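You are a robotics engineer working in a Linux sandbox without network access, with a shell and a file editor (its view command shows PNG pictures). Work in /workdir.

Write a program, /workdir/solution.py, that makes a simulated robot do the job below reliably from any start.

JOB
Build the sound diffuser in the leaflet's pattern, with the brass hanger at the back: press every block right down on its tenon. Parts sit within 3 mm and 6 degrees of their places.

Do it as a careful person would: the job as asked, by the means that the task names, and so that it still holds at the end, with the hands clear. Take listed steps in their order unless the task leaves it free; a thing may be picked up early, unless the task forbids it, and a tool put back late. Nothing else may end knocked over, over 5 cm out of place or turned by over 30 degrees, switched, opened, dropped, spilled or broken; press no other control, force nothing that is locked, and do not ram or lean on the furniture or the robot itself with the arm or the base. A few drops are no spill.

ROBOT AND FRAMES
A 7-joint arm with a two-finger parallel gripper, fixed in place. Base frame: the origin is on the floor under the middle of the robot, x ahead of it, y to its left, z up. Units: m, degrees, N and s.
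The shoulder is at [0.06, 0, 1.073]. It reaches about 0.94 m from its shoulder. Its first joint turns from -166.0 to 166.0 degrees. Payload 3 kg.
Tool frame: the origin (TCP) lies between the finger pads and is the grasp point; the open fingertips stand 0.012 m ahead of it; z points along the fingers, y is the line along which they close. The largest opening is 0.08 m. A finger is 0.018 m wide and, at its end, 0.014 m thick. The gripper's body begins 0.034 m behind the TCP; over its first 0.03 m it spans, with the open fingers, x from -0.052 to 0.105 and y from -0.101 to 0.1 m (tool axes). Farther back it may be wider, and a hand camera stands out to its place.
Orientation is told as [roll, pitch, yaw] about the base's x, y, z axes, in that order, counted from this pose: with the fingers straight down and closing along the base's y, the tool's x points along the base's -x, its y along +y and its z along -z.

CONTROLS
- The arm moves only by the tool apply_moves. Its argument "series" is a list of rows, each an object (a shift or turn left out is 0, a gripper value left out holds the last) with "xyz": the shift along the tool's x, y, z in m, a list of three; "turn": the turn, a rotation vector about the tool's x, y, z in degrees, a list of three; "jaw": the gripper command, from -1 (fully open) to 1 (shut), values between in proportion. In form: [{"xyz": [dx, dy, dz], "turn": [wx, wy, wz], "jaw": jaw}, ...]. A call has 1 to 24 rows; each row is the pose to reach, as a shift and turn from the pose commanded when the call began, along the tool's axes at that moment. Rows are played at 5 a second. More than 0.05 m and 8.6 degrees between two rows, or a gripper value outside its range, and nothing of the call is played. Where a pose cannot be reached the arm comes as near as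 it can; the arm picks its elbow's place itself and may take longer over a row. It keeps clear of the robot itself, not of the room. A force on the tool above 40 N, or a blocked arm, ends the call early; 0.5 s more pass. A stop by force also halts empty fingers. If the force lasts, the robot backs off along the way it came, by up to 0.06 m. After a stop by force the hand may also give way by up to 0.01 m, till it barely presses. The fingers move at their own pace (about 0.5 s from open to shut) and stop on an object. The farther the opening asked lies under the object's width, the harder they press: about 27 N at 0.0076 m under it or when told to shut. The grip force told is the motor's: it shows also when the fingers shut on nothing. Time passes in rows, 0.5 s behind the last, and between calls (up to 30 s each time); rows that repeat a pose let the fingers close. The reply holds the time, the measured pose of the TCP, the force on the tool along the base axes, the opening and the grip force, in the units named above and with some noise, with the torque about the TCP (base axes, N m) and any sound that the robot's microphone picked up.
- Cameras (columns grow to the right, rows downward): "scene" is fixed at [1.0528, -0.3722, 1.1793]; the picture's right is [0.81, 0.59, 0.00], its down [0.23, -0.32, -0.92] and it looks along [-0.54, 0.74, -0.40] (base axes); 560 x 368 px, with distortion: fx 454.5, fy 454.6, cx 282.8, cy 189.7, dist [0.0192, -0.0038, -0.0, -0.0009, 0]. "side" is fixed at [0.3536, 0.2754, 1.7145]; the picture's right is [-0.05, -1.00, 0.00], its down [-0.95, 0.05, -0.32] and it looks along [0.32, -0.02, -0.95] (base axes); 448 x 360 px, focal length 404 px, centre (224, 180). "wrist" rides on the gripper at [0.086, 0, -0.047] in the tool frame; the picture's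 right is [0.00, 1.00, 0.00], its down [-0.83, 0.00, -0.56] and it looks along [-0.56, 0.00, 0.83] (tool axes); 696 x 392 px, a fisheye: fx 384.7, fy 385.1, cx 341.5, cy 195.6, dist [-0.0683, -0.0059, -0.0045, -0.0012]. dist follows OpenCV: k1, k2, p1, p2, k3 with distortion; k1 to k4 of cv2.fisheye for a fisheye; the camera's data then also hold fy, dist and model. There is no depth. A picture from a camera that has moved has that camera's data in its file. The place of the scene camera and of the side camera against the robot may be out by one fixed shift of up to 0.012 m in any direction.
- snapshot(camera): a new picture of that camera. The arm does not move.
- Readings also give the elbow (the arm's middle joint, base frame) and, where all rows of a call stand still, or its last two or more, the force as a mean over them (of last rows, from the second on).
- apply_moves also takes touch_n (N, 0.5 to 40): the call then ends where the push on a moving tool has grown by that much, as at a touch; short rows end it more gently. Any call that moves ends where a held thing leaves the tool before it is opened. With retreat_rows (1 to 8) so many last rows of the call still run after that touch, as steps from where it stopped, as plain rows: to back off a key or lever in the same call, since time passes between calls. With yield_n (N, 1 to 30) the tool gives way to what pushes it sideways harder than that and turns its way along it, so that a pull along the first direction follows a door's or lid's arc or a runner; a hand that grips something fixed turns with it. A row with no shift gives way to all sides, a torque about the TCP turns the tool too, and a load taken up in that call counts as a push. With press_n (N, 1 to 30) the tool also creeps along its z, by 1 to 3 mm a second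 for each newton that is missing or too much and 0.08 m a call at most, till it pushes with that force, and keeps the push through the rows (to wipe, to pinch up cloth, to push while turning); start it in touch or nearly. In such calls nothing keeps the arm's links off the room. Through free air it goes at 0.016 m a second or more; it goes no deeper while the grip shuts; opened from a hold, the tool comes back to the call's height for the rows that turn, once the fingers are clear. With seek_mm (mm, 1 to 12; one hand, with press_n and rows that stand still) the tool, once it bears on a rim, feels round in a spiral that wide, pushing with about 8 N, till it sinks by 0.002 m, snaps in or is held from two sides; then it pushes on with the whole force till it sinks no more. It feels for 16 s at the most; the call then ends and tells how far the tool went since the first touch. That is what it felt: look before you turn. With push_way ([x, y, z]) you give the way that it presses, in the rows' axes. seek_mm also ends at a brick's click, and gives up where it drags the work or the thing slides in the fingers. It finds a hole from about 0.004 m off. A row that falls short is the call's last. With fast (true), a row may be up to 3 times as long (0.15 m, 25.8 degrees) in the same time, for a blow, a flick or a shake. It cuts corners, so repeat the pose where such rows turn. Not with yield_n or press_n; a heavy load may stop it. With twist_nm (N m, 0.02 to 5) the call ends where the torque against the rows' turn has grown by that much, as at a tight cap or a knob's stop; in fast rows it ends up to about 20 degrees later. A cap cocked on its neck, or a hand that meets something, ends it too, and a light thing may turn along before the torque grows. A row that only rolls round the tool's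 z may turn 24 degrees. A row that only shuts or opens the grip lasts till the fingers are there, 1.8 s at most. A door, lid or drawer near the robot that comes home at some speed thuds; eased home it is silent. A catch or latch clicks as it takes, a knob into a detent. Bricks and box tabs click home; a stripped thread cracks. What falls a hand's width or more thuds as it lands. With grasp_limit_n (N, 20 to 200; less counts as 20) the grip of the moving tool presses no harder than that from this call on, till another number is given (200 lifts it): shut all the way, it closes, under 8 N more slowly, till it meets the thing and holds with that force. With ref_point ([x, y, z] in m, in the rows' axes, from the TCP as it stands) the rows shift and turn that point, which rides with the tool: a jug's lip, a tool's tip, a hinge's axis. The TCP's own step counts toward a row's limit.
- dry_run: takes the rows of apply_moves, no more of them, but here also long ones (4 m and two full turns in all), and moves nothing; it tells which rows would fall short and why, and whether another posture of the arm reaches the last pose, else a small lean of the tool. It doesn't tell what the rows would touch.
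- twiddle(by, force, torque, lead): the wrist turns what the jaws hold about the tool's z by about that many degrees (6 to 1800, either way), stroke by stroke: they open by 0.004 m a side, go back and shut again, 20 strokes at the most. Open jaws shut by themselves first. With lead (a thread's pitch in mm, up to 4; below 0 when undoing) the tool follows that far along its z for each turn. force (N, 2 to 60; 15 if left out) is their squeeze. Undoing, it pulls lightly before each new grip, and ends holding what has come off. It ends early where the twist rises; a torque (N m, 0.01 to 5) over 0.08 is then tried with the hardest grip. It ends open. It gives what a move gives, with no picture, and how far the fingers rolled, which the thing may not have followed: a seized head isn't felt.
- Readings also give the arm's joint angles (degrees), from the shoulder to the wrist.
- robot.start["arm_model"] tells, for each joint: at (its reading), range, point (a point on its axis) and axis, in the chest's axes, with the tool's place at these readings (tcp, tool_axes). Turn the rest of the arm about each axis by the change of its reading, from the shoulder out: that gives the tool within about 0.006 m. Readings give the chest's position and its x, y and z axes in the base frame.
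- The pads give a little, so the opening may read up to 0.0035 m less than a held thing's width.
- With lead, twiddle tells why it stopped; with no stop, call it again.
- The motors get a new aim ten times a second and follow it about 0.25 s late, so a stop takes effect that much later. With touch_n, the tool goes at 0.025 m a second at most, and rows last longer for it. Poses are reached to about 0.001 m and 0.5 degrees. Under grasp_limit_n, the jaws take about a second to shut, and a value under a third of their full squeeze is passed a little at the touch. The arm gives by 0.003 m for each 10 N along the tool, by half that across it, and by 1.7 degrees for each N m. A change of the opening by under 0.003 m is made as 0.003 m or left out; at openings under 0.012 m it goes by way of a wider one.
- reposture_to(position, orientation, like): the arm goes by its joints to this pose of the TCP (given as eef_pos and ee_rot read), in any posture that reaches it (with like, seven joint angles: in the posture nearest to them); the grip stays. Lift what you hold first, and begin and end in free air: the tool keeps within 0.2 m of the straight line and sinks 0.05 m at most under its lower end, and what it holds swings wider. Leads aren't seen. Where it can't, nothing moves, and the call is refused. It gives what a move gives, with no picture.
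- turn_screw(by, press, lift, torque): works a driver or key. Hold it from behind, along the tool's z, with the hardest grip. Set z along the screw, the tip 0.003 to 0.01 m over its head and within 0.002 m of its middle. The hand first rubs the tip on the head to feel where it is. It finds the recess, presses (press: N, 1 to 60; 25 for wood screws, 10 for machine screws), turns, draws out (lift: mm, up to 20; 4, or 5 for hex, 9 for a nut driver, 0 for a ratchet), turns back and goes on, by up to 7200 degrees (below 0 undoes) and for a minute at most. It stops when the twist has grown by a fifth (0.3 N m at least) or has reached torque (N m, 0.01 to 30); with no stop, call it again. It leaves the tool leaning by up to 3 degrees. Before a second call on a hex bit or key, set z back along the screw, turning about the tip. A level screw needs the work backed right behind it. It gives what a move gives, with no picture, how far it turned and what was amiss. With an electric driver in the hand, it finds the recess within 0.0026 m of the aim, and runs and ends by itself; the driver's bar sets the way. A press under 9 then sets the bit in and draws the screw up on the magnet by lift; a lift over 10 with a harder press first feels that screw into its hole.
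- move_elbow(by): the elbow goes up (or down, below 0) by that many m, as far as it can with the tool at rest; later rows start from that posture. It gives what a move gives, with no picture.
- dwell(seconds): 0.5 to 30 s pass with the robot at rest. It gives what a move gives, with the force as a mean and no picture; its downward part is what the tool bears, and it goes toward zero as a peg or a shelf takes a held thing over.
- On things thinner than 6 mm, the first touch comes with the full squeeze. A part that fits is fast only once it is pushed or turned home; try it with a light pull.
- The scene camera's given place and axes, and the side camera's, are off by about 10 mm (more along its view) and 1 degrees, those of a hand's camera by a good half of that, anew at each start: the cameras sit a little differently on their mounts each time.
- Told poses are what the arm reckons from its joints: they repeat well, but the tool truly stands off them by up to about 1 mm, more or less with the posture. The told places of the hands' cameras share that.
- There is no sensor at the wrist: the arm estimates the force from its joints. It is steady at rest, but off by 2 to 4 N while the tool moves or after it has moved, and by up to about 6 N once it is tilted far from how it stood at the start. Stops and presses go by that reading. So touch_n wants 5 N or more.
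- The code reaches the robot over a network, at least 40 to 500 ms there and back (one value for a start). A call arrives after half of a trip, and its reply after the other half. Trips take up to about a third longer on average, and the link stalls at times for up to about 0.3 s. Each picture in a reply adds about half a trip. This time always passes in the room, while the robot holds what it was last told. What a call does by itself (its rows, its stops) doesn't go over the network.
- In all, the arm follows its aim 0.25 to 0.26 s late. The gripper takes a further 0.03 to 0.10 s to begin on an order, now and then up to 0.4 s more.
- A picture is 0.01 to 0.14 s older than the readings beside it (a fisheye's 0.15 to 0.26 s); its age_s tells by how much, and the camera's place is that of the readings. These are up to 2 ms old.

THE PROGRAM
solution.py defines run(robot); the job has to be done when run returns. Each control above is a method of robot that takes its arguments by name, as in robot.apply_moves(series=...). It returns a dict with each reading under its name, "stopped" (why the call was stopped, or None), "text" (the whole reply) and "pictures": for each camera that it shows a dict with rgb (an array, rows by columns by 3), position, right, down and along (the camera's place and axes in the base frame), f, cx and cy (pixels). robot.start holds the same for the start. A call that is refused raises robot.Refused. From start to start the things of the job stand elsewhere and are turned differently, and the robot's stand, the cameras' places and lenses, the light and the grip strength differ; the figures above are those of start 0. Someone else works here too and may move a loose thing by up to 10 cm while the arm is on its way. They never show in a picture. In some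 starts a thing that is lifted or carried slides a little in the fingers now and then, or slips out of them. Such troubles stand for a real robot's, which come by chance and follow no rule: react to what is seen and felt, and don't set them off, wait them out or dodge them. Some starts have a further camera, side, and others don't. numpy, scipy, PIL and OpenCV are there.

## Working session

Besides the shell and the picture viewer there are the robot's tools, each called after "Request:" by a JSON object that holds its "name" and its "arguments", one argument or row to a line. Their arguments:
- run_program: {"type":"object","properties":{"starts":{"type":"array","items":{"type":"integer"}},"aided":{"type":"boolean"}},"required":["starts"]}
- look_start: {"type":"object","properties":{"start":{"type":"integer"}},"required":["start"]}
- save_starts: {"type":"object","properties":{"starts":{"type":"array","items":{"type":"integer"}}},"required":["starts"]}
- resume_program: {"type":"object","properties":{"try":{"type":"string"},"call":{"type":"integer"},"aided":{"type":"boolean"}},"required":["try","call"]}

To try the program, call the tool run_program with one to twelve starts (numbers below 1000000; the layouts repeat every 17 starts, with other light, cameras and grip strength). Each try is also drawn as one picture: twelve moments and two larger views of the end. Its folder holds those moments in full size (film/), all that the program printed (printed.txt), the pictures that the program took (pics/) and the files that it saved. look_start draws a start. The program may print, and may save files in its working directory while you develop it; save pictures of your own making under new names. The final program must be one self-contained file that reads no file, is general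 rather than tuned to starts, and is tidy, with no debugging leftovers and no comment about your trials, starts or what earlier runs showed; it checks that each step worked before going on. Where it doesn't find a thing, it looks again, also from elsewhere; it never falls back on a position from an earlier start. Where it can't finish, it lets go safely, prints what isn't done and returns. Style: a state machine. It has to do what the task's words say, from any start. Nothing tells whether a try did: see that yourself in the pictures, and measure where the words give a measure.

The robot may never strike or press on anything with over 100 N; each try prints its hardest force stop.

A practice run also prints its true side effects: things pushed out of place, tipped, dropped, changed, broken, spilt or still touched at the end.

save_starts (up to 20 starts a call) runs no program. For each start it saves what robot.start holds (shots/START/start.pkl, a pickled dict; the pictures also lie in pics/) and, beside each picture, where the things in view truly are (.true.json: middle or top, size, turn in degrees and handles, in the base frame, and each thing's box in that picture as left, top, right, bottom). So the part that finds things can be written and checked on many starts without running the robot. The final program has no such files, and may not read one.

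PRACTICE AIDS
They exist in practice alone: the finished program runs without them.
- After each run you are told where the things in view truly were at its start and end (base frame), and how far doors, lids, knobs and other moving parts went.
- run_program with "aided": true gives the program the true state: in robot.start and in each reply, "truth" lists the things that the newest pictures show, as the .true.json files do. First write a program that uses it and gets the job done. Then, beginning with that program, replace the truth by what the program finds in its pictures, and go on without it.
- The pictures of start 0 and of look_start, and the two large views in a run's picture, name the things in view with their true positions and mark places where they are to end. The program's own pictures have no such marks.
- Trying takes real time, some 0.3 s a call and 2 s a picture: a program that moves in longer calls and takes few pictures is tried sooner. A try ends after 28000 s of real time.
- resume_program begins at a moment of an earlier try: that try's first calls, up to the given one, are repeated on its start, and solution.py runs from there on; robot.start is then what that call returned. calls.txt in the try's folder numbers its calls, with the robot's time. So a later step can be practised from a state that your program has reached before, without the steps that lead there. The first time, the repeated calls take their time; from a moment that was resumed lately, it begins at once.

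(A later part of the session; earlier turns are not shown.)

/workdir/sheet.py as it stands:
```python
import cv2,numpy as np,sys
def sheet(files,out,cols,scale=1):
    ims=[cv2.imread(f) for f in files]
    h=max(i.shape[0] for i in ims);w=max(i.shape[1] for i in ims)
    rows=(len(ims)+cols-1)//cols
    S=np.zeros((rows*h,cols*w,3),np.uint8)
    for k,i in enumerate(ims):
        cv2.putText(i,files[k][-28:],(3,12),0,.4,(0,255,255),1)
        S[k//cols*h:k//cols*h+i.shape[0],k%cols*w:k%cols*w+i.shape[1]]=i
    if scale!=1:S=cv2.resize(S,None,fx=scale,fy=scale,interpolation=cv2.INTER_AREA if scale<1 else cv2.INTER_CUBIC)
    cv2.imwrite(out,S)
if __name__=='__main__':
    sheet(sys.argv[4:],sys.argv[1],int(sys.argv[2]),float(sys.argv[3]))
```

View /workdir/v/side.png

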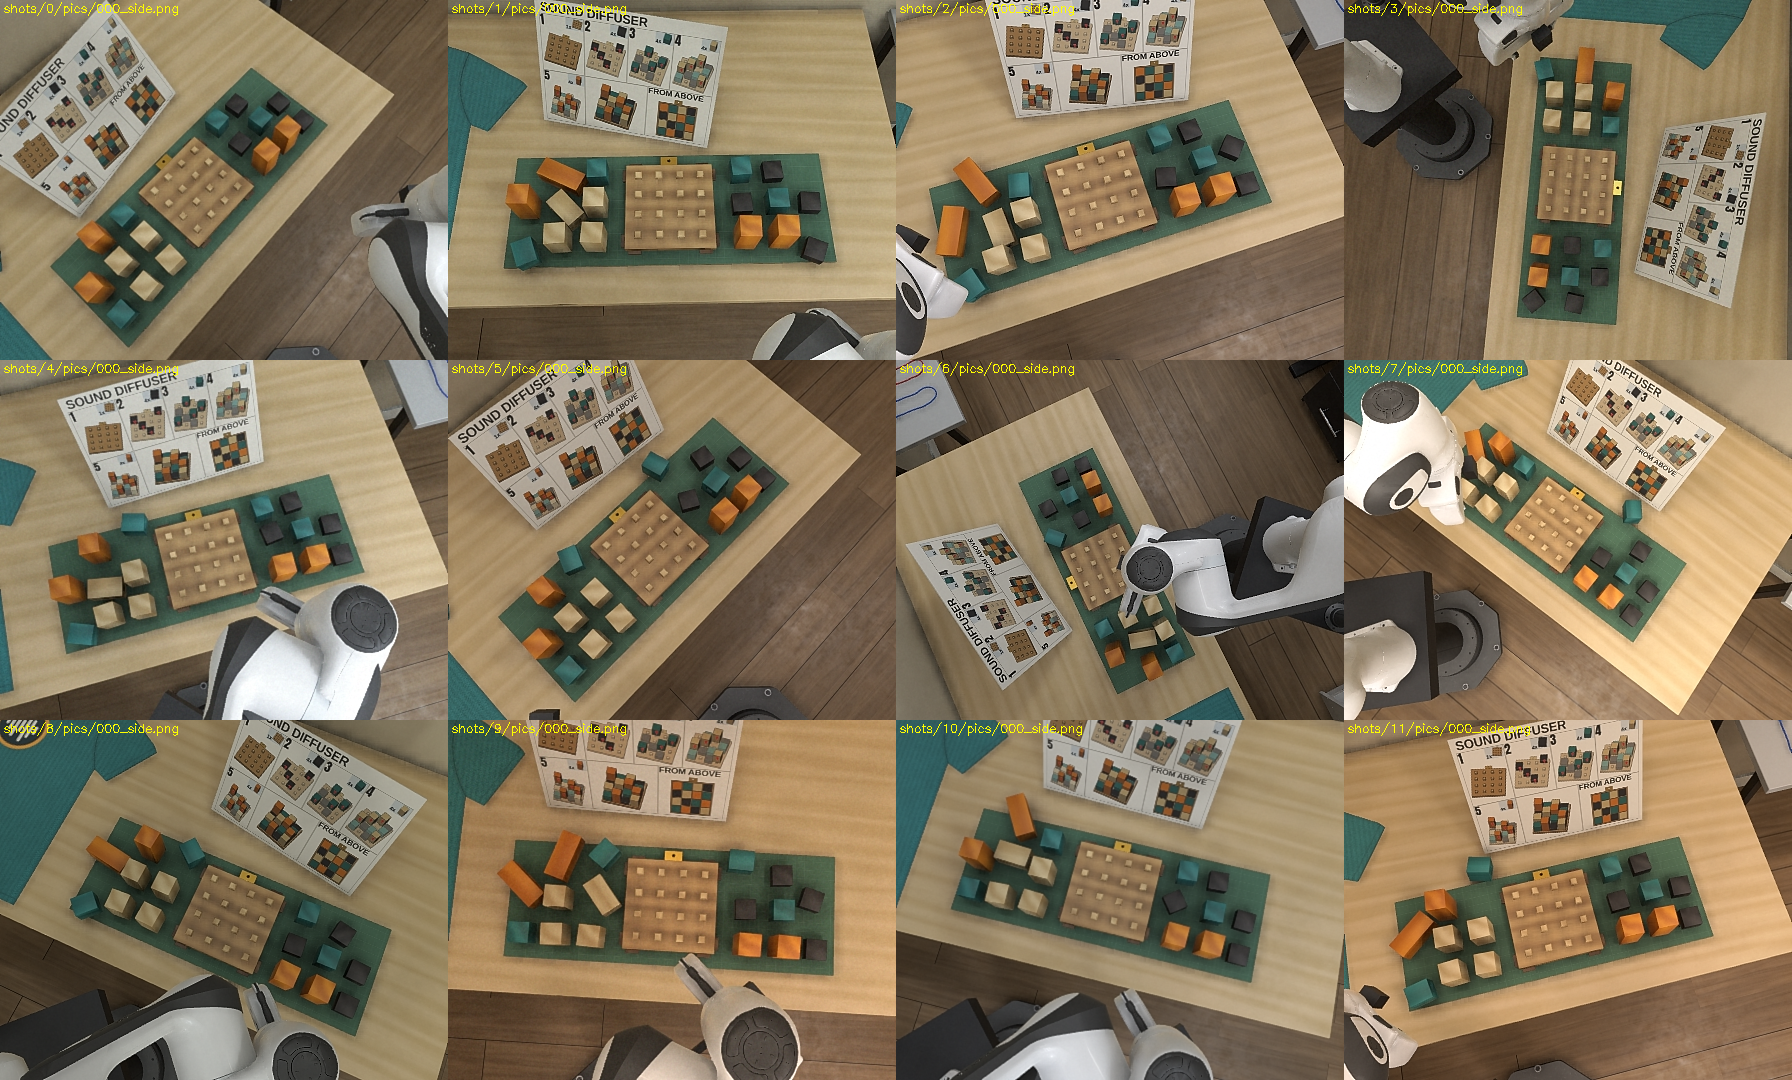

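```bash
cd /workdir; python3 - <<'E'
import cv2,numpy as np
out=[]
for s,(x,y) in {0:(470,215),3:(432,222),4:(428,220),5:(455,240),11:(440,215),13:(485,285),15:(455,262),16:(465,240),9:(213,185),2:(235,163),1:(198,190),10:(195,178)}.items():
    im=cv2.imread(f'shots/{s}/pics/000_scene.png')
    c=cv2.resize(im[y-50:y+50,x-50:x+50],None,fx=3.5,fy=3.5,interpolation=cv2.INTER_CUBIC)
    cv2.putText(c,str(s),(5,20),0,.7,(0,255,255),2);out.append(c)
cv2.imwrite('v/pat.png',np.vstack([np.hstack(out[i:i+4]) for i in (0,4,8)]))
E
cat > solution.py <<'E'
import numpy as np, time, pickle
from scipy.spatial.transform import Rotation as Rot
R0=np.diag([-1.,1,-1])
def pose(r): return np.array(r['eef_pos']), Rot.from_euler('xyz',r['ee_rot'],degrees=True).as_matrix()@R0
def run(robot):
    print([a for a in dir(robot) if not a.startswith('__')])
    print(robot.start.keys()); print(robot.start.get('truth'))
    p,R=pose(robot.start)
    st={'p':p,'R':R}
    log=[]
    def go(p,R,**k):
        p=np.array(p,float)
        d=st['R'].T@(p-st['p']); w=Rot.from_matrix(st['R'].T@R).as_rotvec(degrees=True)
        n=int(max(1,np.ceil(np.linalg.norm(d)/.04),np.ceil(np.linalg.norm(w)/8)))
        rows=[{'xyz':list(d*(i+1)/n),'turn':list(w*(i+1)/n)} for i in range(n)]
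        t=time.time()
        r=robot.apply_moves(series=rows,**k)
        print('dt',time.time()-t,list(r['pictures']),r['text'])
        st['p'],st['R']=p,R
        return r
    def snap():
        robot.dwell(seconds=0.5)
        t=time.time()
        r=robot.snapshot(camera='wrist'); print('snap',time.time()-t,r.keys(),r['text']); log.append(r); return r
    def ori(yaw,pitch=0): return Rot.from_euler('xyz',[0,pitch,yaw],degrees=True).as_matrix()@R0
    c=np.array([0.627,0.303,0]); b=np.array([1,1,0])/2**.5; a=np.array([1,-1,0])/2**.5; z=np.array([0,0,1.])
    go(c+z*1.05-b*.1,ori(45)); snap()
    go(c+z*1.0+b*.1,ori(45,30)); snap()
    go(c+z*.88+b*.08,ori(45,30)); snap()
    go(c+z*.9+b*.1,ori(45,0)); snap()
    go(c+z*.9+b*.1,ori(45,-20)); snap()
    go(c+z*.88-b*.0,ori(45,0)); snap()
    pickle.dump(log,open('log.pkl','wb'))
E
```

```text
(no output)
```

View /workdir/v/pat.png

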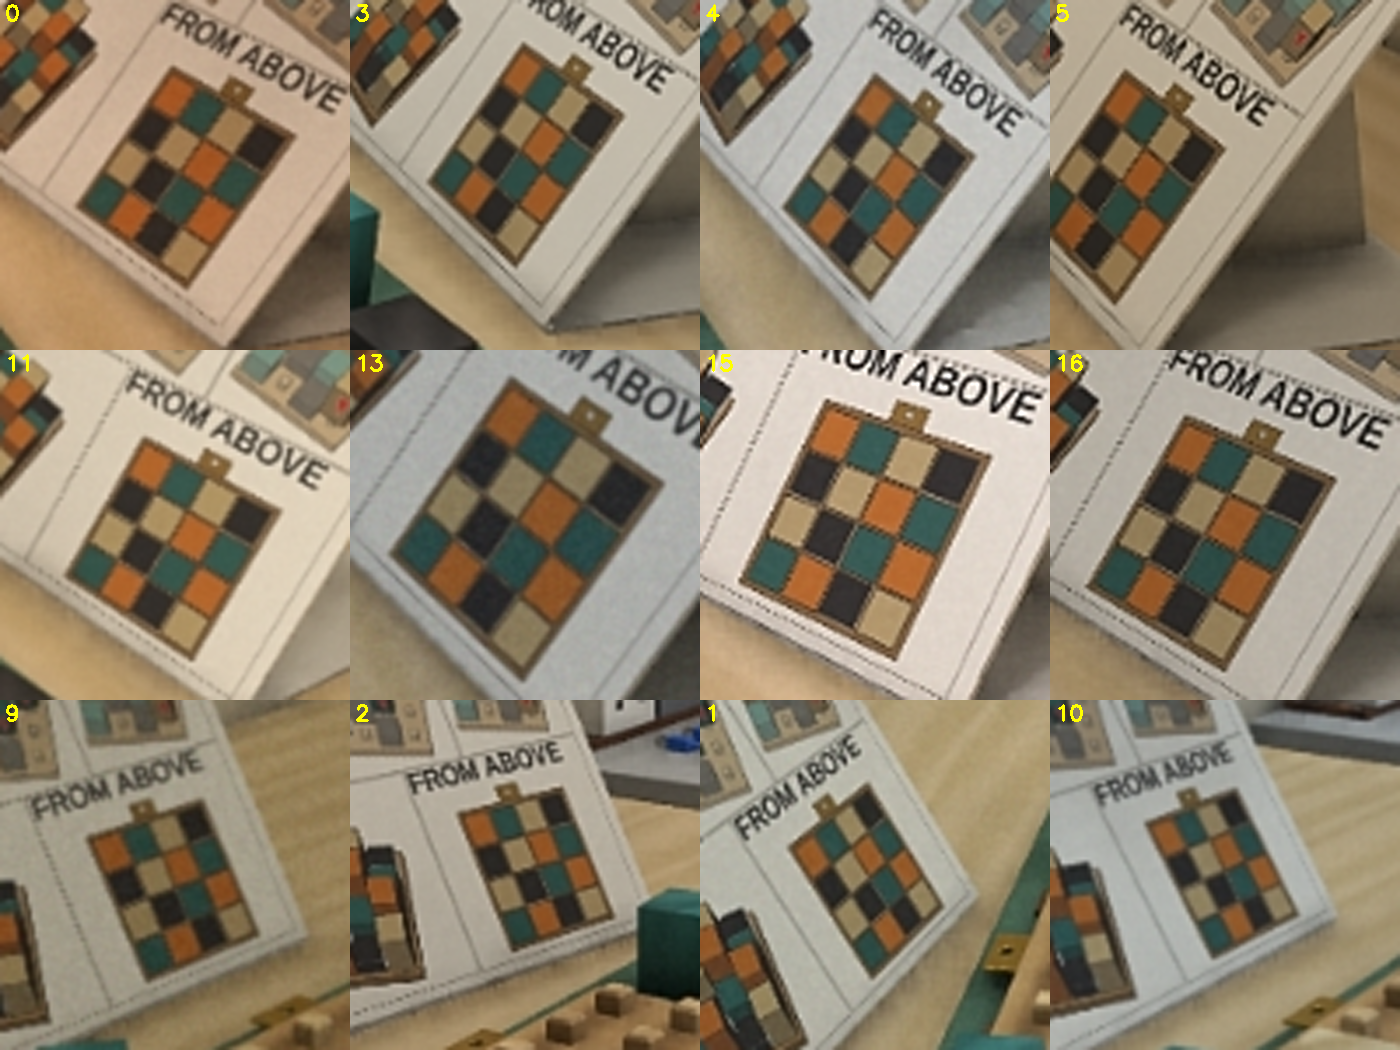

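Request:
{"name": "run_program", "arguments": {
  "starts": [0],
  "aided": true
}}

```text
start 0: the program ran to its end; ended at 16 s after 18 calls; force stops 0; side effects: none; picture: runs/002_start0/film.png
truly, at the start (base frame, m): orange block middle [0.538, 0.558, 0.8], turned -49.0 degrees; teal block middle [0.827, 0.156, 0.775], turned -44.0 degrees; cream block middle [0.48, 0.39, 0.788], turned -48.0 degrees; black block middle [0.771, 0.211, 0.763], turned -43.0 degrees; black block middle [0.825, 0.045, 0.763], turned -47.0 degrees; cream block middle [0.425, 0.445, 0.788], turned -42.0 degrees; orange block middle [0.426, 0.556, 0.8], turned -46.0 degrees; teal block middle [0.828, 0.268, 0.775], turned -41.0 degrees; cream block middle [0.537, 0.446, 0.788], turned -45.0 degrees; black block middle [0.882, 0.101, 0.763], turned -49.0 degrees; teal block middle [0.37, 0.5, 0.775], turned -44.0 degrees; orange block middle [0.77, 0.1, 0.8], turned -48.0 degrees; teal block middle [0.593, 0.503, 0.775], turned -43.0 degrees; orange block middle [0.715, 0.155, 0.8], turned -47.0 degrees; black block middle [0.883, 0.213, 0.763], turned -42.0 degrees; cream block middle [0.482, 0.501, 0.788], turned -46.0 degrees
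truly, at the end (base frame, m): orange block middle [0.538, 0.558, 0.8], turned -49.0 degrees; teal block middle [0.827, 0.156, 0.775], turned -44.0 degrees; cream block middle [0.48, 0.39, 0.788], turned -48.0 degrees; black block middle [0.771, 0.211, 0.763], turned -43.0 degrees; black block middle [0.825, 0.045, 0.763], turned -47.0 degrees; cream block middle [0.425, 0.445, 0.788], turned -42.0 degrees; orange block middle [0.426, 0.556, 0.8], turned -46.0 degrees; teal block middle [0.828, 0.268, 0.775], turned -41.0 degrees; cream block middle [0.537, 0.446, 0.788], turned -45.0 degrees; black block middle [0.882, 0.101, 0.763], turned -49.0 degrees; teal block middle [0.37, 0.5, 0.775], turned -44.0 degrees; orange block middle [0.77, 0.1, 0.8], turned -48.0 degrees; teal block middle [0.593, 0.503, 0.775], turned -43.0 degrees; orange block middle [0.715, 0.155, 0.8], turned -47.0 degrees; black block middle [0.883, 0.213, 0.763], turned -42.0 degrees; cream block middle [0.482, 0.501, 0.788], turned -46.0 degrees
ar as the arm can: row 5 (row 5: the arm is stretched; short by 0.007 m and 1.0 degrees)
joints allow a turn about the tool's z of: [130.0, -200.0]
chest position: [0.0001, 0.0001, 1.0732]
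chest axes: [[1.0, 0.0001, 0.0], [-0.0001, 1.0, 0.0], [0.0, 0.0, 1.0]]
snap 1.0433785915374756 dict_keys(['stopped', 'text', 'taken', 'truth', 'pictures']) taken
dt 0.7411637306213379 [] clock: 7.8
eef_pos: [0.6641, 0.3402, 0.8885]
ee_rot: [0.0, 24.0, 45.2]
force: [-2.3, -0.7, 1.4]
wrist_torque: [0.17, -0.24, -0.06]
gripper_width: 0.08
grasp_force: 0.0
joint angles: [25.1, 56.2, 10.8, 56.5, -13.9, 91.7, -9.6]
elbow: [0.3318, 0.145, 1.1809]
joints allow a turn about the tool's z of: [140.0, -210.0]
chest position: [-0.0001, 0.0, 1.0732]
chest axes: [[1.0, 0.0, 0.0001], [0.0, 1.0, 0.0], [-0.0001, 0.0, 1.0]]
snap 1.0002515316009521 dict_keys(['stopped', 'text', 'taken', 'truth', 'pictures']) taken
dt 0.6645677089691162 [] clock: 10.4
eef_pos: [0.6764, 0.3537, 0.9108]
ee_rot: [0.0, -5.9, 45.1]
force: [-0.7, 0.1, 0.7]
wrist_torque: [-0.24, 0.0, -0.04]
gripper_width: 0.08
grasp_force: 0.0
joint angles: [16.6, 36.6, 15.3, 92.8, -10.3, 46.4, -9.7]
elbow: [0.2949, 0.093, 1.279]
joints allow a turn about the tool's z of: [160.0, -220.0]
chest position: [-0.0001, 0.0, 1.0732]
chest axes: [[1.0, 0.0, 0.0], [0.0, 1.0, 0.0], [0.0, 0.0, 1.0]]
snap 0.9589719772338867 dict_keys(['stopped', 'text', 'taken', 'truth', 'pictures']) taken
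dt 0.6857762336730957 [] clock: 12.8
eef_pos: [0.6768, 0.3519, 0.9109]
ee_rot: [0.1, -26.1, 44.8]
force: [-1.3, 0.3, 1.4]
wrist_torque: [-0.07, 0.08, -0.11]
gripper_width: 0.08
grasp_force: 0.1
joint angles: [10.1, 32.7, 19.8, 109.0, -6.6, 15.2, -14.2]
elbow: [0.2869, 0.0691, 1.297]
joints allow a turn about the tool's z of: [170.0, -230.0]
chest position: [0.0, 0.0, 1.0732]
chest axes: [[1.0, 0.0, 0.0], [0.0, 1.0, 0.0], [0.0, 0.0, 1.0]]
snap 1.2362182140350342 dict_keys(['stopped', 'text', 'taken', 'truth', 'pictures']) taken
dt 0.6875996589660645 [] clock: 15.2
eef_pos: [0.6077, 0.2839, 0.88]
ee_rot: [-0.2, -6.1, 45.0]
force: [-1.6, -0.5, 0.1]
wrist_torque: [0.02, -0.08, -0.1]
gripper_width: 0.08
grasp_force: 0.0
joint angles: [11.0, 25.3, 16.3, 117.3, -9.2, 32.8, -11.9]
elbow: [0.2581, 0.0619, 1.3252]
joints allow a turn about the tool's z of: [170.0, -230.0]
chest position: [0.0001, 0.0, 1.0732]
chest axes: [[1.0, 0.0, -0.0001], [0.0, 1.0, 0.0], [0.0001, 0.0, 1.0]]
snap 1.241520881652832 dict_keys(['stopped', 'text', 'taken', 'truth', 'pictures']) taken
```

```bash
cd /workdir; ls -R runs/002_start0 | head -50; head -c 2500 runs/002_start0/printed.txt | cut -c1-600; cat runs/002_start0/calls.txt | cut -c1-200; python3 sheet.py v/a.png 2 1.3 runs/002_start0/pics/0*[1-9]_wrist.png
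```

```text
runs/002_start0:
calls.txt
film
film.png
log.pkl
pics
printed.txt
solution.py

runs/002_start0/film:
00_0s.png
01_0s.png
02_5s.png
03_5s.png
04_5s.png
05_10s.png
06_10s.png
07_16s.png
08_16s.png
09_16s.png
10_16s.png
11_16s.png

runs/002_start0/pics:
000_scene.json
000_scene.png
000_side.json
000_side.png
000_wrist.json
000_wrist.png
003_wrist.json
003_wrist.png
007_wrist.json
007_wrist.png
010_wrist.json
010_wrist.png
014_wrist.json
014_wrist.png
017_wrist.json
017_wrist.png
021_wrist.json
021_wrist.png
['Refused', '_answer', '_n', 'start']
dict_keys(['stopped', 'text', 'clock', 'eef_pos', 'ee_rot', 'force', 'wrist_torque', 'gripper_width', 'grasp_force', 'joint angles', 'elbow', 'chest position', 'chest axes', 'truth', 'pictures', 'arm_model'])
[{'name': 'orange block', 'centre': [0.538, 0.558, 0.8], 'size': [0.045, 0.045, 0.105], 'yaw': -49.0, 'tilt': 0, 'foot_top_z': [0.748, 0.853]}, {'name': 'teal block', 'centre': [0.827, 0.156, 0.775], 'size': [0.045, 0.045, 0.055], 'yaw': -44.0, 'tilt': 0, 'foot_top_z': [0.748, 0.803]}, {'name': 'cream block', 'centre': [0.48, 0.39, 0.788], 'size': [0.045, 0.045, 0.08], 'yaw': -48.0, 'tilt': 0, 'foot_top_z': [0.748, 0.828]}, {'name': 'black block', 'centre': [0.771, 0.211, 0.763], 'size': [0.045, 0.045, 0.03], 'yaw': -43.0, 'tilt': 0, 'foot_top_z': [0.748, 0.778]}, {'name': 'black block', 'cent
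1 2.2 s apply_moves
2 3.3 s dwell
3 3.4 s snapshot
4 5.2 s apply_moves
5 6.3 s dwell
6 6.4 s snapshot
7 7.8 s apply_moves
8 8.9 s dwell
9 8.9 s snapshot
10 10.4 s apply_moves
11 11.5 s dwell
12 11.5 s snapshot
13 12.8 s apply_moves
14 13.9 s dwell
15 13.9 s snapshot
16 15.2 s apply_moves
17 16.3 s dwell
18 16.3 s snapshot
```

View /workdir/v/a.png

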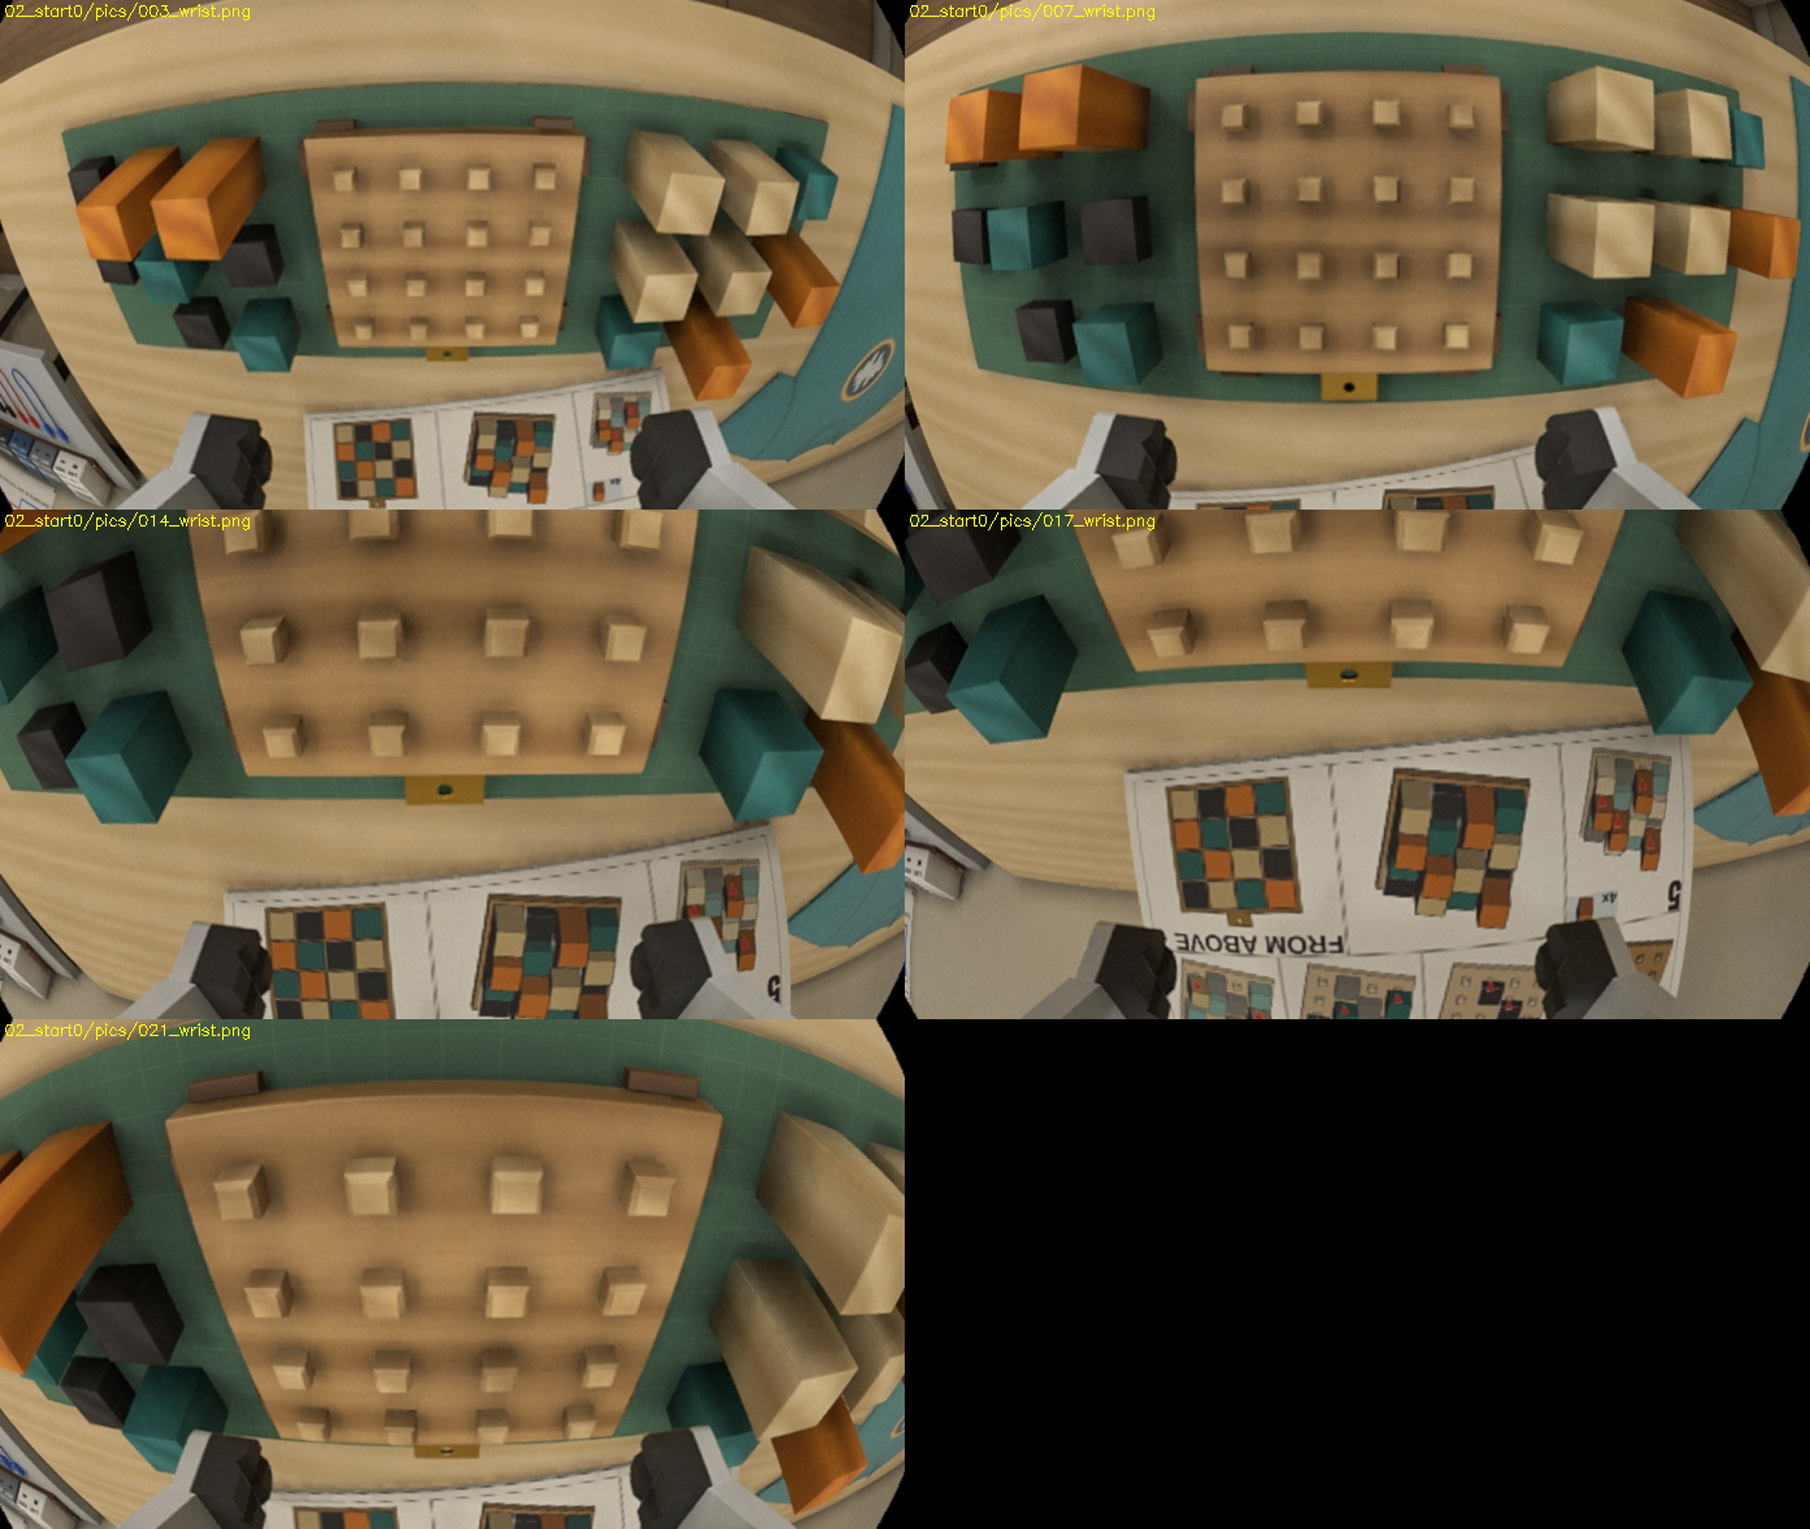

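```bash
cd /workdir; sed -n 4,32p runs/002_start0/printed.txt | cut -c1-400; cat runs/002_start0/pics/003_wrist.json; python3 - <<'E'
import pickle,json,numpy as np
a=np.array([1,-1,0])/2**.5;b=np.array([1,1,0])/2**.5
from scipy.spatial.transform import Rotation as Rot
R0=np.diag([-1.,1,-1])
for s in range(17):
    d=pickle.load(open(f'shots/{s}/start.pkl','rb'))
    T={}
    for c in d['pictures']:
        for t in json.load(open(f'shots/{s}/pics/000_{c}.true.json'))['things']:
            T[(t['name'],tuple(t['centre']))]=t
    C=np.array([t['centre'] for t in T.values()])
    r=np.hypot(C[:,0]-.06,C[:,1])
    w=d['pictures']['wrist']; R=Rot.from_euler('xyz',d['ee_rot'],degrees=True).as_matrix()@R0
    m=C.mean(0)-[.06,0,0]
    print(s,'u,v',round(m@a,3),round(m@b,3),'r',r.min().round(2),np.sort(r)[-4:].round(2),(R.T@(w['position']-d['eef_pos'])).round(4),(R.T@w['along']).round(3),w['f'],w['cx'],w['cy'],w['dist'],d['joint angles'])
E
```

```text
dt 0.9351842403411865 [] clock: 2.2
eef_pos: [0.5558, 0.2333, 1.0502]
ee_rot: [-0.2, 0.0, 44.9]
force: [-2.1, -0.6, 0.1]
wrist_torque: [0.03, -0.21, -0.13]
gripper_width: 0.08
grasp_force: 0.1
joint angles: [12.8, 1.2, 12.6, 120.3, -0.6, 58.4, -19.2]
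elbow: [0.1408, 0.0371, 1.387]
joints allow a turn about the tool's z of: [130.0, -180.0]
chest position: [0.0, 0.0, 1.0732]
chest axes: [[1.0, 0.0, 0.0001], [0.0, 1.0, 0.0], [-0.0001, 0.0, 1.0]]
snap 1.283097505569458 dict_keys(['stopped', 'text', 'taken', 'truth', 'pictures']) taken
dt 1.138700246810913 [] clock: 5.2
eef_pos: [0.669, 0.3454, 1.0103]
ee_rot: [0.0, 23.8, 45.2]
force: [-1.8, -1.3, 0.7]
wrist_torque: [-0.01, -0.11, -0.05]
gripper_width: 0.08
grasp_force: 0.1
joint angles: [27.9, 59.3, 10.5, 32.9, -14.0, 111.5, -12.5]
elbow: [0.3301, 0.1599, 1.1649]
out of reach, approached as far as the arm can: row 5 (row 5: the arm is stretched; short by 0.007 m and 1.0 degrees)
joints allow a turn about the tool's z of: [130.0, -200.0]
chest position: [0.0001, 0.0001, 1.0732]
chest axes: [[1.0, 0.0001, 0.0], [-0.0001, 1.0, 0.0], [0.0, 0.0, 1.0]]
snap 1.0433785915374756 dict_keys(['stopped', 'text', 'taken', 'truth', 'pictures']) taken
dt 0.7411637306213379 [] clock: 7.8
eef_pos: [0.6641, 0.3402, 0.8885]
{"position": [0.4957, 0.1716, 1.0968], "right": [-0.7037, 0.7105, -0.0017], "down": [0.5854, 0.5812, 0.5653], "along": [0.4026, 0.3968, -0.8249], "f": 384.7, "cx": 341.5, "cy": 195.6, "fy": 385.1, "dist": [-0.0683, -0.0059, -0.0045, -0.0012], "model": "fisheye", "age_s": 0.174}0 u,v 0.188 0.643 r 0.57 [0.78 0.81 0.83 0.85] [ 0.0845 -0.0004 -0.0469] [-0.562  0.001  0.827] 384.7 341.5 195.6 [-0.0683 -0.0059 -0.0045 -0.0012] [-4.0, -20.5, -1.3, 144.9, -0.6, 55.6, -4.9]
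1 u,v 0.138 0.638 r 0.57 [0.76 0.79 0.8  0.83] [ 0.0869 -0.0007 -0.047 ] [-0.561  0.     0.828] 384.7 341.5 195.6 [-0.0683 -0.0059 -0.0045 -0.0012] [5.3, -9.7, -12.7, 132.7, -2.4, 56.7, -6.0]
2 u,v 0.137 0.592 r 0.52 [0.72 0.75 0.77 0.78] [ 0.0848  0.0004 -0.0471] [-0.563  0.001  0.827] 384.7 341.5 195.6 [-0.0683 -0.0059 -0.0045 -0.0012] [61.9, -5.3, 1.5, 122.4, 0.1, 62.8, 63.2]
3 u,v 0.237 0.591 r 0.49 [0.77 0.79 0.83 0.84] [ 0.0871 -0.0005 -0.0471] [-0.564 -0.001  0.826] 384.7 341.5 195.6 [-0.0683 -0.0059 -0.0045 -0.0012] [47.6, -10.3, 0.1, 132.4, 0.0, 58.0, 47.7]
4 u,v 0.09 0.494 r 0.43 [0.63 0.64 0.65 0.67] [ 0.0869  0.     -0.0469] [-0.562 -0.001  0.827] 384.7 341.5 195.6 [-0.0683 -0.0059 -0.0045 -0.0012] [5.2, -33.2, 0.3, 155.4, 0.2, 57.9, 5.4]
5 u,v 0.136 0.647 r 0.57 [0.76 0.8  0.82 0.84] [ 0.0865  0.0009 -0.0473] [-0.56  -0.001  0.828] 384.7 341.5 195.6 [-0.0683 -0.0059 -0.0045 -0.0012] [68.6, -3.6, 0.4, 124.2, 0.0, 59.4, 69.1]
6 u,v 0.186 0.543 r 0.47 [0.7  0.73 0.75 0.77] [ 0.0849  0.0009 -0.0472] [-0.564 -0.001  0.826] 384.7 341.5 195.6 [-0.0683 -0.0059 -0.0045 -0.0012] [28.7, -5.6, 0.2, 135.0, -0.1, 50.6, 28.7]
7 u,v 0.137 0.55 r 0.47 [0.67 0.72 0.74 0.77] [ 0.0854 -0.0008 -0.0471] [-0.563  0.001  0.826] 384.7 341.5 195.6 [-0.0683 -0.0059 -0.0045 -0.0012] [47.0, -15.9, 0.3, 139.0, 0.0, 56.8, 47.2]
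8 u,v 0.139 0.493 r 0.42 [0.63 0.66 0.68 0.7 ] [ 0.0859 -0.0014 -0.0469] [-0.562 -0.     0.827] 384.7 341.5 195.6 [-0.0683 -0.0059 -0.0045 -0.0012] [-1.7, -17.9, -1.3, 147.9, -0.6, 50.0, -2.6]
9 u,v 0.087 0.651 r 0.58 [0.76 0.79 0.8  0.8 ] [ 0.0861  0.0012 -0.0472] [-0.564  0.     0.826] 384.7 341.5 195.6 [-0.0683 -0.0059 -0.0045 -0.0012] [22.8, -7.5, 0.2, 128.2, 0.0, 59.3, 23.0]
10 u,v 0.185 0.547 r 0.47 [0.7  0.72 0.75 0.77] [ 0.0843 -0.0004 -0.0469] [-0.563  0.     0.826] 384.7 341.5 195.6 [-0.0683 -0.0059 -0.0045 -0.0012] [-6.2, -17.0, -1.3, 145.4, -0.5, 51.6, -7.2]
11 u,v 0.138 0.548 r 0.47 [0.7  0.71 0.72 0.74] [ 0.0853 -0.0012 -0.0471] [-0.561  0.001  0.828] 384.7 341.5 195.6 [-0.0683 -0.0059 -0.0045 -0.0012] [71.6, -13.8, 0.5, 144.6, 0.2, 49.2, 72.0]
12 u,v 0.187 0.542 r 0.46 [0.71 0.72 0.75 0.77] [ 0.0844 -0.0002 -0.0469] [-0.561 -0.001  0.828] 384.7 341.5 195.6 [-0.0683 -0.0059 -0.0045 -0.0012] [78.9, -2.7, 3.7, 129.6, 0.2, 53.1, 82.5]
13 u,v -0.064 0.496 r 0.44 [0.61 0.61 0.65 0.66] [ 0.0858 -0.001  -0.0473] [-0.562  0.     0.827] 384.7 341.5 195.6 [-0.0683 -0.0059 -0.0045 -0.0012] [23.8, -12.8, 0.0, 141.0, 0.0, 51.8, 23.8]
14 u,v 0.188 0.542 r 0.47 [0.7  0.72 0.75 0.77] [ 0.0865  0.0009 -0.0472] [-0.563  0.001  0.826] 384.7 341.5 195.6 [-0.0683 -0.0059 -0.0045 -0.0012] [12.4, -18.5, 0.1, 144.0, 0.0, 54.5, 12.5]
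15 u,v 0.138 0.54 r 0.47 [0.67 0.7  0.72 0.74] [ 0.086   0.0012 -0.0471] [-0.562 -0.001  0.827] 384.7 341.5 195.6 [-0.0683 -0.0059 -0.0045 -0.0012] [51.6, -15.5, -3.8, 141.3, -1.2, 54.2, 48.7]
16 u,v 0.088 0.542 r 0.48 [0.65 0.68 0.69 0.72] [ 0.086  -0.0011 -0.0468] [-0.563  0.     0.826] 384.7 341.5 195.6 [-0.0683 -0.0059 -0.0045 -0.0012] [46.1, -0.8, 0.1, 129.8, 0.0, 50.9, 46.2]
```

```bash
cd /workdir
cat > lib0.py <<'E'
import numpy as np
from scipy.spatial.transform import Rotation as Rot
R0=np.diag([-1.,1,-1]); Z=np.array([0,0,1.])
def ori(yaw,pitch=0,roll=0): return Rot.from_euler('xyz',[roll,pitch,yaw],degrees=True).as_matrix()@R0
def pose(r): return np.array(r['eef_pos']), Rot.from_euler('xyz',r['ee_rot'],degrees=True).as_matrix()@R0
class Mv:
    def __init__(s,robot):
        s.robot=robot; s.r=robot.start; s.p,s.R=pose(s.r)
    def took(s,r,tag=''):
        s.r=r; p,R=pose(r)
        e=p-s.p; w=Rot.from_matrix(R@s.R.T).as_rotvec(degrees=True)
        extra=[l for l in r['text'].split('\n') if not l.startswith(('clock','eef_pos','ee_rot','force','wrist_t','gripper_w','grasp_f','joint','elbow','chest'))]
        print(tag,r['clock'],r['eef_pos'],r['ee_rot'],'err',(e*1000).round(1),w.round(1),'F',r['force'],'T',r['wrist_torque'],'w',r['gripper_width'],r['grasp_force'],'q',r['joint angles'],r['stopped'],extra)
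        if r['stopped'] or np.linalg.norm(e)>.003 or np.linalg.norm(w)>1.2: s.p,s.R=p,R
        return r
    def go(s,p,R=None,jaw=None,step=.04,hold=0,tag='go',**k):
        p=np.array(p,float); R=s.R if R is None else R
        while True:
            d=s.R.T@(p-s.p); w=Rot.from_matrix(s.R.T@R).as_rotvec(degrees=True)
            n=int(max(1,np.ceil(np.linalg.norm(d)/step),np.ceil(np.linalg.norm(w)/8)))
            m=min(n,24-hold)
            rows=[{'xyz':list(d*(i+1)/n),'turn':list(w*(i+1)/n)} for i in range(m)]
            rows+= [dict(rows[-1]) for _ in range(hold)]
            if jaw is not None:
                for x in rows:x['jaw']=jaw
            s.p,s.R=s.p+s.R@d*m/n,s.R@Rot.from_rotvec(w*m/n,degrees=True).as_matrix()
            r=s.took(s.robot.apply_moves(series=rows,**k),tag)
            if m==n or r['stopped']: return r
    def snap(s,cam='wrist'):
        return s.robot.snapshot(camera=cam)
E
cat > exp.py <<'E'
def run(robot):
    m=Mv(robot)
    c=np.array([0.627,0.303,0.765]); b=np.array([1,1,0])/2**.5; a=np.array([1,-1,0])/2**.5
    def look(t,yaw,pitch,dist,roll=0):
        R=ori(yaw,pitch,roll); al=R@np.array([-.562,0,.827]); dn=R@np.array([-.827,0,-.562])
        d=al-0.12*dn; d/=np.linalg.norm(d)
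        m.go(t-d*dist-R@np.array([.086,0,-.047]),R,hold=2); m.snap()
    m.go([.5,.2,1.05],ori(45))
    look(c,45,0,.3); look(c,45,20,.24); look(c,-45,0,.3); look(c,0,10,.26); look(c,90,10,.28); look(c,135,0,.3);look(c,135,30,.24); look(c,170,30,.3); look(c,205,34,.26);look(c,205,55,.3)
    look(c,135,30,.3); look(c,45,15,.3)
    m.go(m.p,hold=2);m.go(m.p,hold=2)
    for k in range(4):
        m.go(m.p+[.0005,0,0],hold=2)
    for k in range(4):
        m.go(m.p+[0,.0005,0],hold=2)
    m.go(m.p,jaw=0,hold=4); m.snap()
    m.go(m.p,jaw=1,hold=4); m.snap(); m.snap('scene')
E
cat lib0.py exp.py > solution.py
```

```text
(no output)
```

Request:
{"name": "run_program", "arguments": {
  "starts": [0]
}}

```text
start 0: the program ran to its end; ended at 50 s after 40 calls; force stops 0; side effects: none; picture: runs/003_start0/film.png
truly, at the start (base frame, m): orange block middle [0.538, 0.558, 0.8], turned -49.0 degrees; teal block middle [0.827, 0.156, 0.775], turned -44.0 degrees; cream block middle [0.48, 0.39, 0.788], turned -48.0 degrees; black block middle [0.771, 0.211, 0.763], turned -43.0 degrees; black block middle [0.825, 0.045, 0.763], turned -47.0 degrees; cream block middle [0.425, 0.445, 0.788], turned -42.0 degrees; orange block middle [0.426, 0.556, 0.8], turned -46.0 degrees; teal block middle [0.828, 0.268, 0.775], turned -41.0 degrees; cream block middle [0.537, 0.446, 0.788], turned -45.0 degrees; black block middle [0.882, 0.101, 0.763], turned -49.0 degrees; teal block middle [0.37, 0.5, 0.775], turned -44.0 degrees; orange block middle [0.77, 0.1, 0.8], turned -48.0 degrees; teal block middle [0.593, 0.503, 0.775], turned -43.0 degrees; orange block middle [0.715, 0.155, 0.8], turned -47.0 degrees; black block middle [0.883, 0.213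, 0.763], turned -42.0 degrees; cream block middle [0.482, 0.501, 0.788], turned -46.0 degrees
truly, at the end (base frame, m): orange block middle [0.538, 0.558, 0.8], turned -49.0 degrees; teal block middle [0.827, 0.156, 0.775], turned -44.0 degrees; cream block middle [0.48, 0.39, 0.788], turned -48.0 degrees; black block middle [0.771, 0.211, 0.763], turned -43.0 degrees; black block middle [0.825, 0.045, 0.763], turned -47.0 degrees; cream block middle [0.425, 0.445, 0.788], turned -42.0 degrees; orange block middle [0.426, 0.556, 0.8], turned -46.0 degrees; teal block middle [0.828, 0.268, 0.775], turned -41.0 degrees; cream block middle [0.537, 0.446, 0.788], turned -45.0 degrees; black block middle [0.882, 0.101, 0.763], turned -49.0 degrees; teal block middle [0.37, 0.5, 0.775], turned -44.0 degrees; orange block middle [0.77, 0.1, 0.8], turned -48.0 degrees; teal block middle [0.593, 0.503, 0.775], turned -43.0 degrees; orange block middle [0.715, 0.155, 0.8], turned -47.0 degrees; black block middle [0.883, 0.213, 0.763], turned -42.0 degrees; cream block middle [0.482, 0.501, 0.788], turned -46.0 degrees
 [0.0, 15.3, 45.2] err [-0.   0.2 -0.2] [-0.2  0.2  0.2] F [-2.0, 0.4, 1.7] T [-0.04, -0.16, -0.07] w 0.08 0.1 q [-15.0, 52.4, 67.1, 81.2, -46.2, 92.9, 8.2] None ['mean force: [-1.96, 0.36, 1.68]']
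go 37.1 [0.6317, 0.3079, 0.9902] [0.0, 15.3, 45.2] err [-0.5  0.2 -0.2] [-0.2  0.2  0.2] F [-2.0, 0.3, 1.7] T [-0.02, -0.16, -0.07] w 0.08 0.0 q [-15.0, 52.4, 67.1, 81.2, -46.2, 92.9, 8.2] None ['mean force: [-1.96, 0.34, 1.67]']
go 38.3 [0.6326, 0.3076, 0.9903] [0.0, 15.3, 45.2] err [-0.1 -0.1 -0.1] [-0.2  0.2  0.2] F [-1.4, -0.9, 1.3] T [0.05, -0.13, -0.06] w 0.08 0.1 q [-14.9, 52.5, 67.0, 80.9, -46.2, 93.0, 8.1] None ['mean force: [-1.47, -0.69, 1.28]']
go 39.5 [0.6326, 0.3076, 0.9903] [0.0, 15.3, 45.2] err [-0.6 -0.1 -0.1] [-0.2  0.2  0.2] F [-1.5, -0.9, 1.3] T [0.07, -0.13, -0.06] w 0.08 0.1 q [-14.9, 52.5, 67.0, 80.9, -46.2, 93.0, 8.1] None ['mean force: [-1.44, -0.86, 1.28]']
go 40.7 [0.634, 0.3078, 0.9903] [0.0, 15.3, 45.2] err [ 0.3  0.1 -0.1] [-0.2  0.2  0.2] F [-0.7, -1.3, 1.5] T [0.1, -0.12, -0.05] w 0.08 0.0 q [-14.7, 52.6, 66.9, 80.6, -46.2, 93.1, 8.0] None ['mean force: [-0.57, -1.33, 1.49]']
go 41.9 [0.6335, 0.3082, 0.9901] [0.0, 15.3, 45.2] err [-0.2 -0.  -0.3] [-0.2  0.2  0.2] F [-1.4, -0.8, 2.3] T [0.07, -0.3, 0.08] w 0.08 0.1 q [-14.7, 52.6, 66.9, 80.6, -46.2, 93.1, 8.0] None ['mean force: [-0.63, -1.29, 1.57]']
go 43.0 [0.6334, 0.3083, 0.9902] [0.0, 15.3, 45.2] err [-0.3 -0.4 -0.2] [-0.2  0.2  0.2] F [-1.2, -0.9, 1.9] T [0.07, -0.24, 0.1] w 0.08 0.0 q [-14.7, 52.6, 66.9, 80.6, -46.2, 93.1, 8.0] None ['mean force: [-1.2, -0.93, 1.98]']
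go 44.2 [0.6334, 0.3089, 0.9903] [0.0, 15.3, 45.2] err [-0.3 -0.3 -0.1] [-0.2  0.2  0.2] F [-1.7, -1.3, 0.9] T [-0.02, -0.22, -0.06] w 0.08 0.0 q [-14.5, 52.6, 66.8, 80.4, -46.1, 93.1, 8.0] None ['mean force: [-1.17, -1.06, 1.23]']
go 45.4 [0.6335, 0.3089, 0.9904] [0.0, 15.3, 45.2] err [-0.2 -0.8  0. ] [-0.2  0.2  0.2] F [-1.7, -1.2, 1.0] T [-0.03, -0.24, -0.06] w 0.08 0.1 q [-14.5, 52.6, 66.8, 80.4, -46.2, 93.1, 8.0] None ['mean force: [-1.62, -1.25, 0.9]']
go 47.4 [0.633, 0.3093, 0.9903] [-0.1, 14.8, 45.2] err [-0.7 -0.4 -0.1] [ 0.1 -0.2  0.2] F [-2.1, 0.0, 0.8] T [-0.14, -0.23, 0.03] w 0.0399 0.1 q [-14.9, 52.4, 67.0, 81.1, -46.2, 92.4, 8.2] None ['mean force: [-1.93, -0.12, 0.79]']
go 49.3 [0.633, 0.3093, 0.9904] [-0.1, 14.8, 45.2] err [-0.7 -0.4  0. ] [ 0.1 -0.2  0.2] F [-2.0, 0.0, 0.8] T [-0.15, -0.22, 0.04] w 0.0 21.2 q [-14.9, 52.4, 67.0, 81.1, -46.2, 92.4, 8.2] None ['mean force: [-2.05, 0.03, 0.76]']
```

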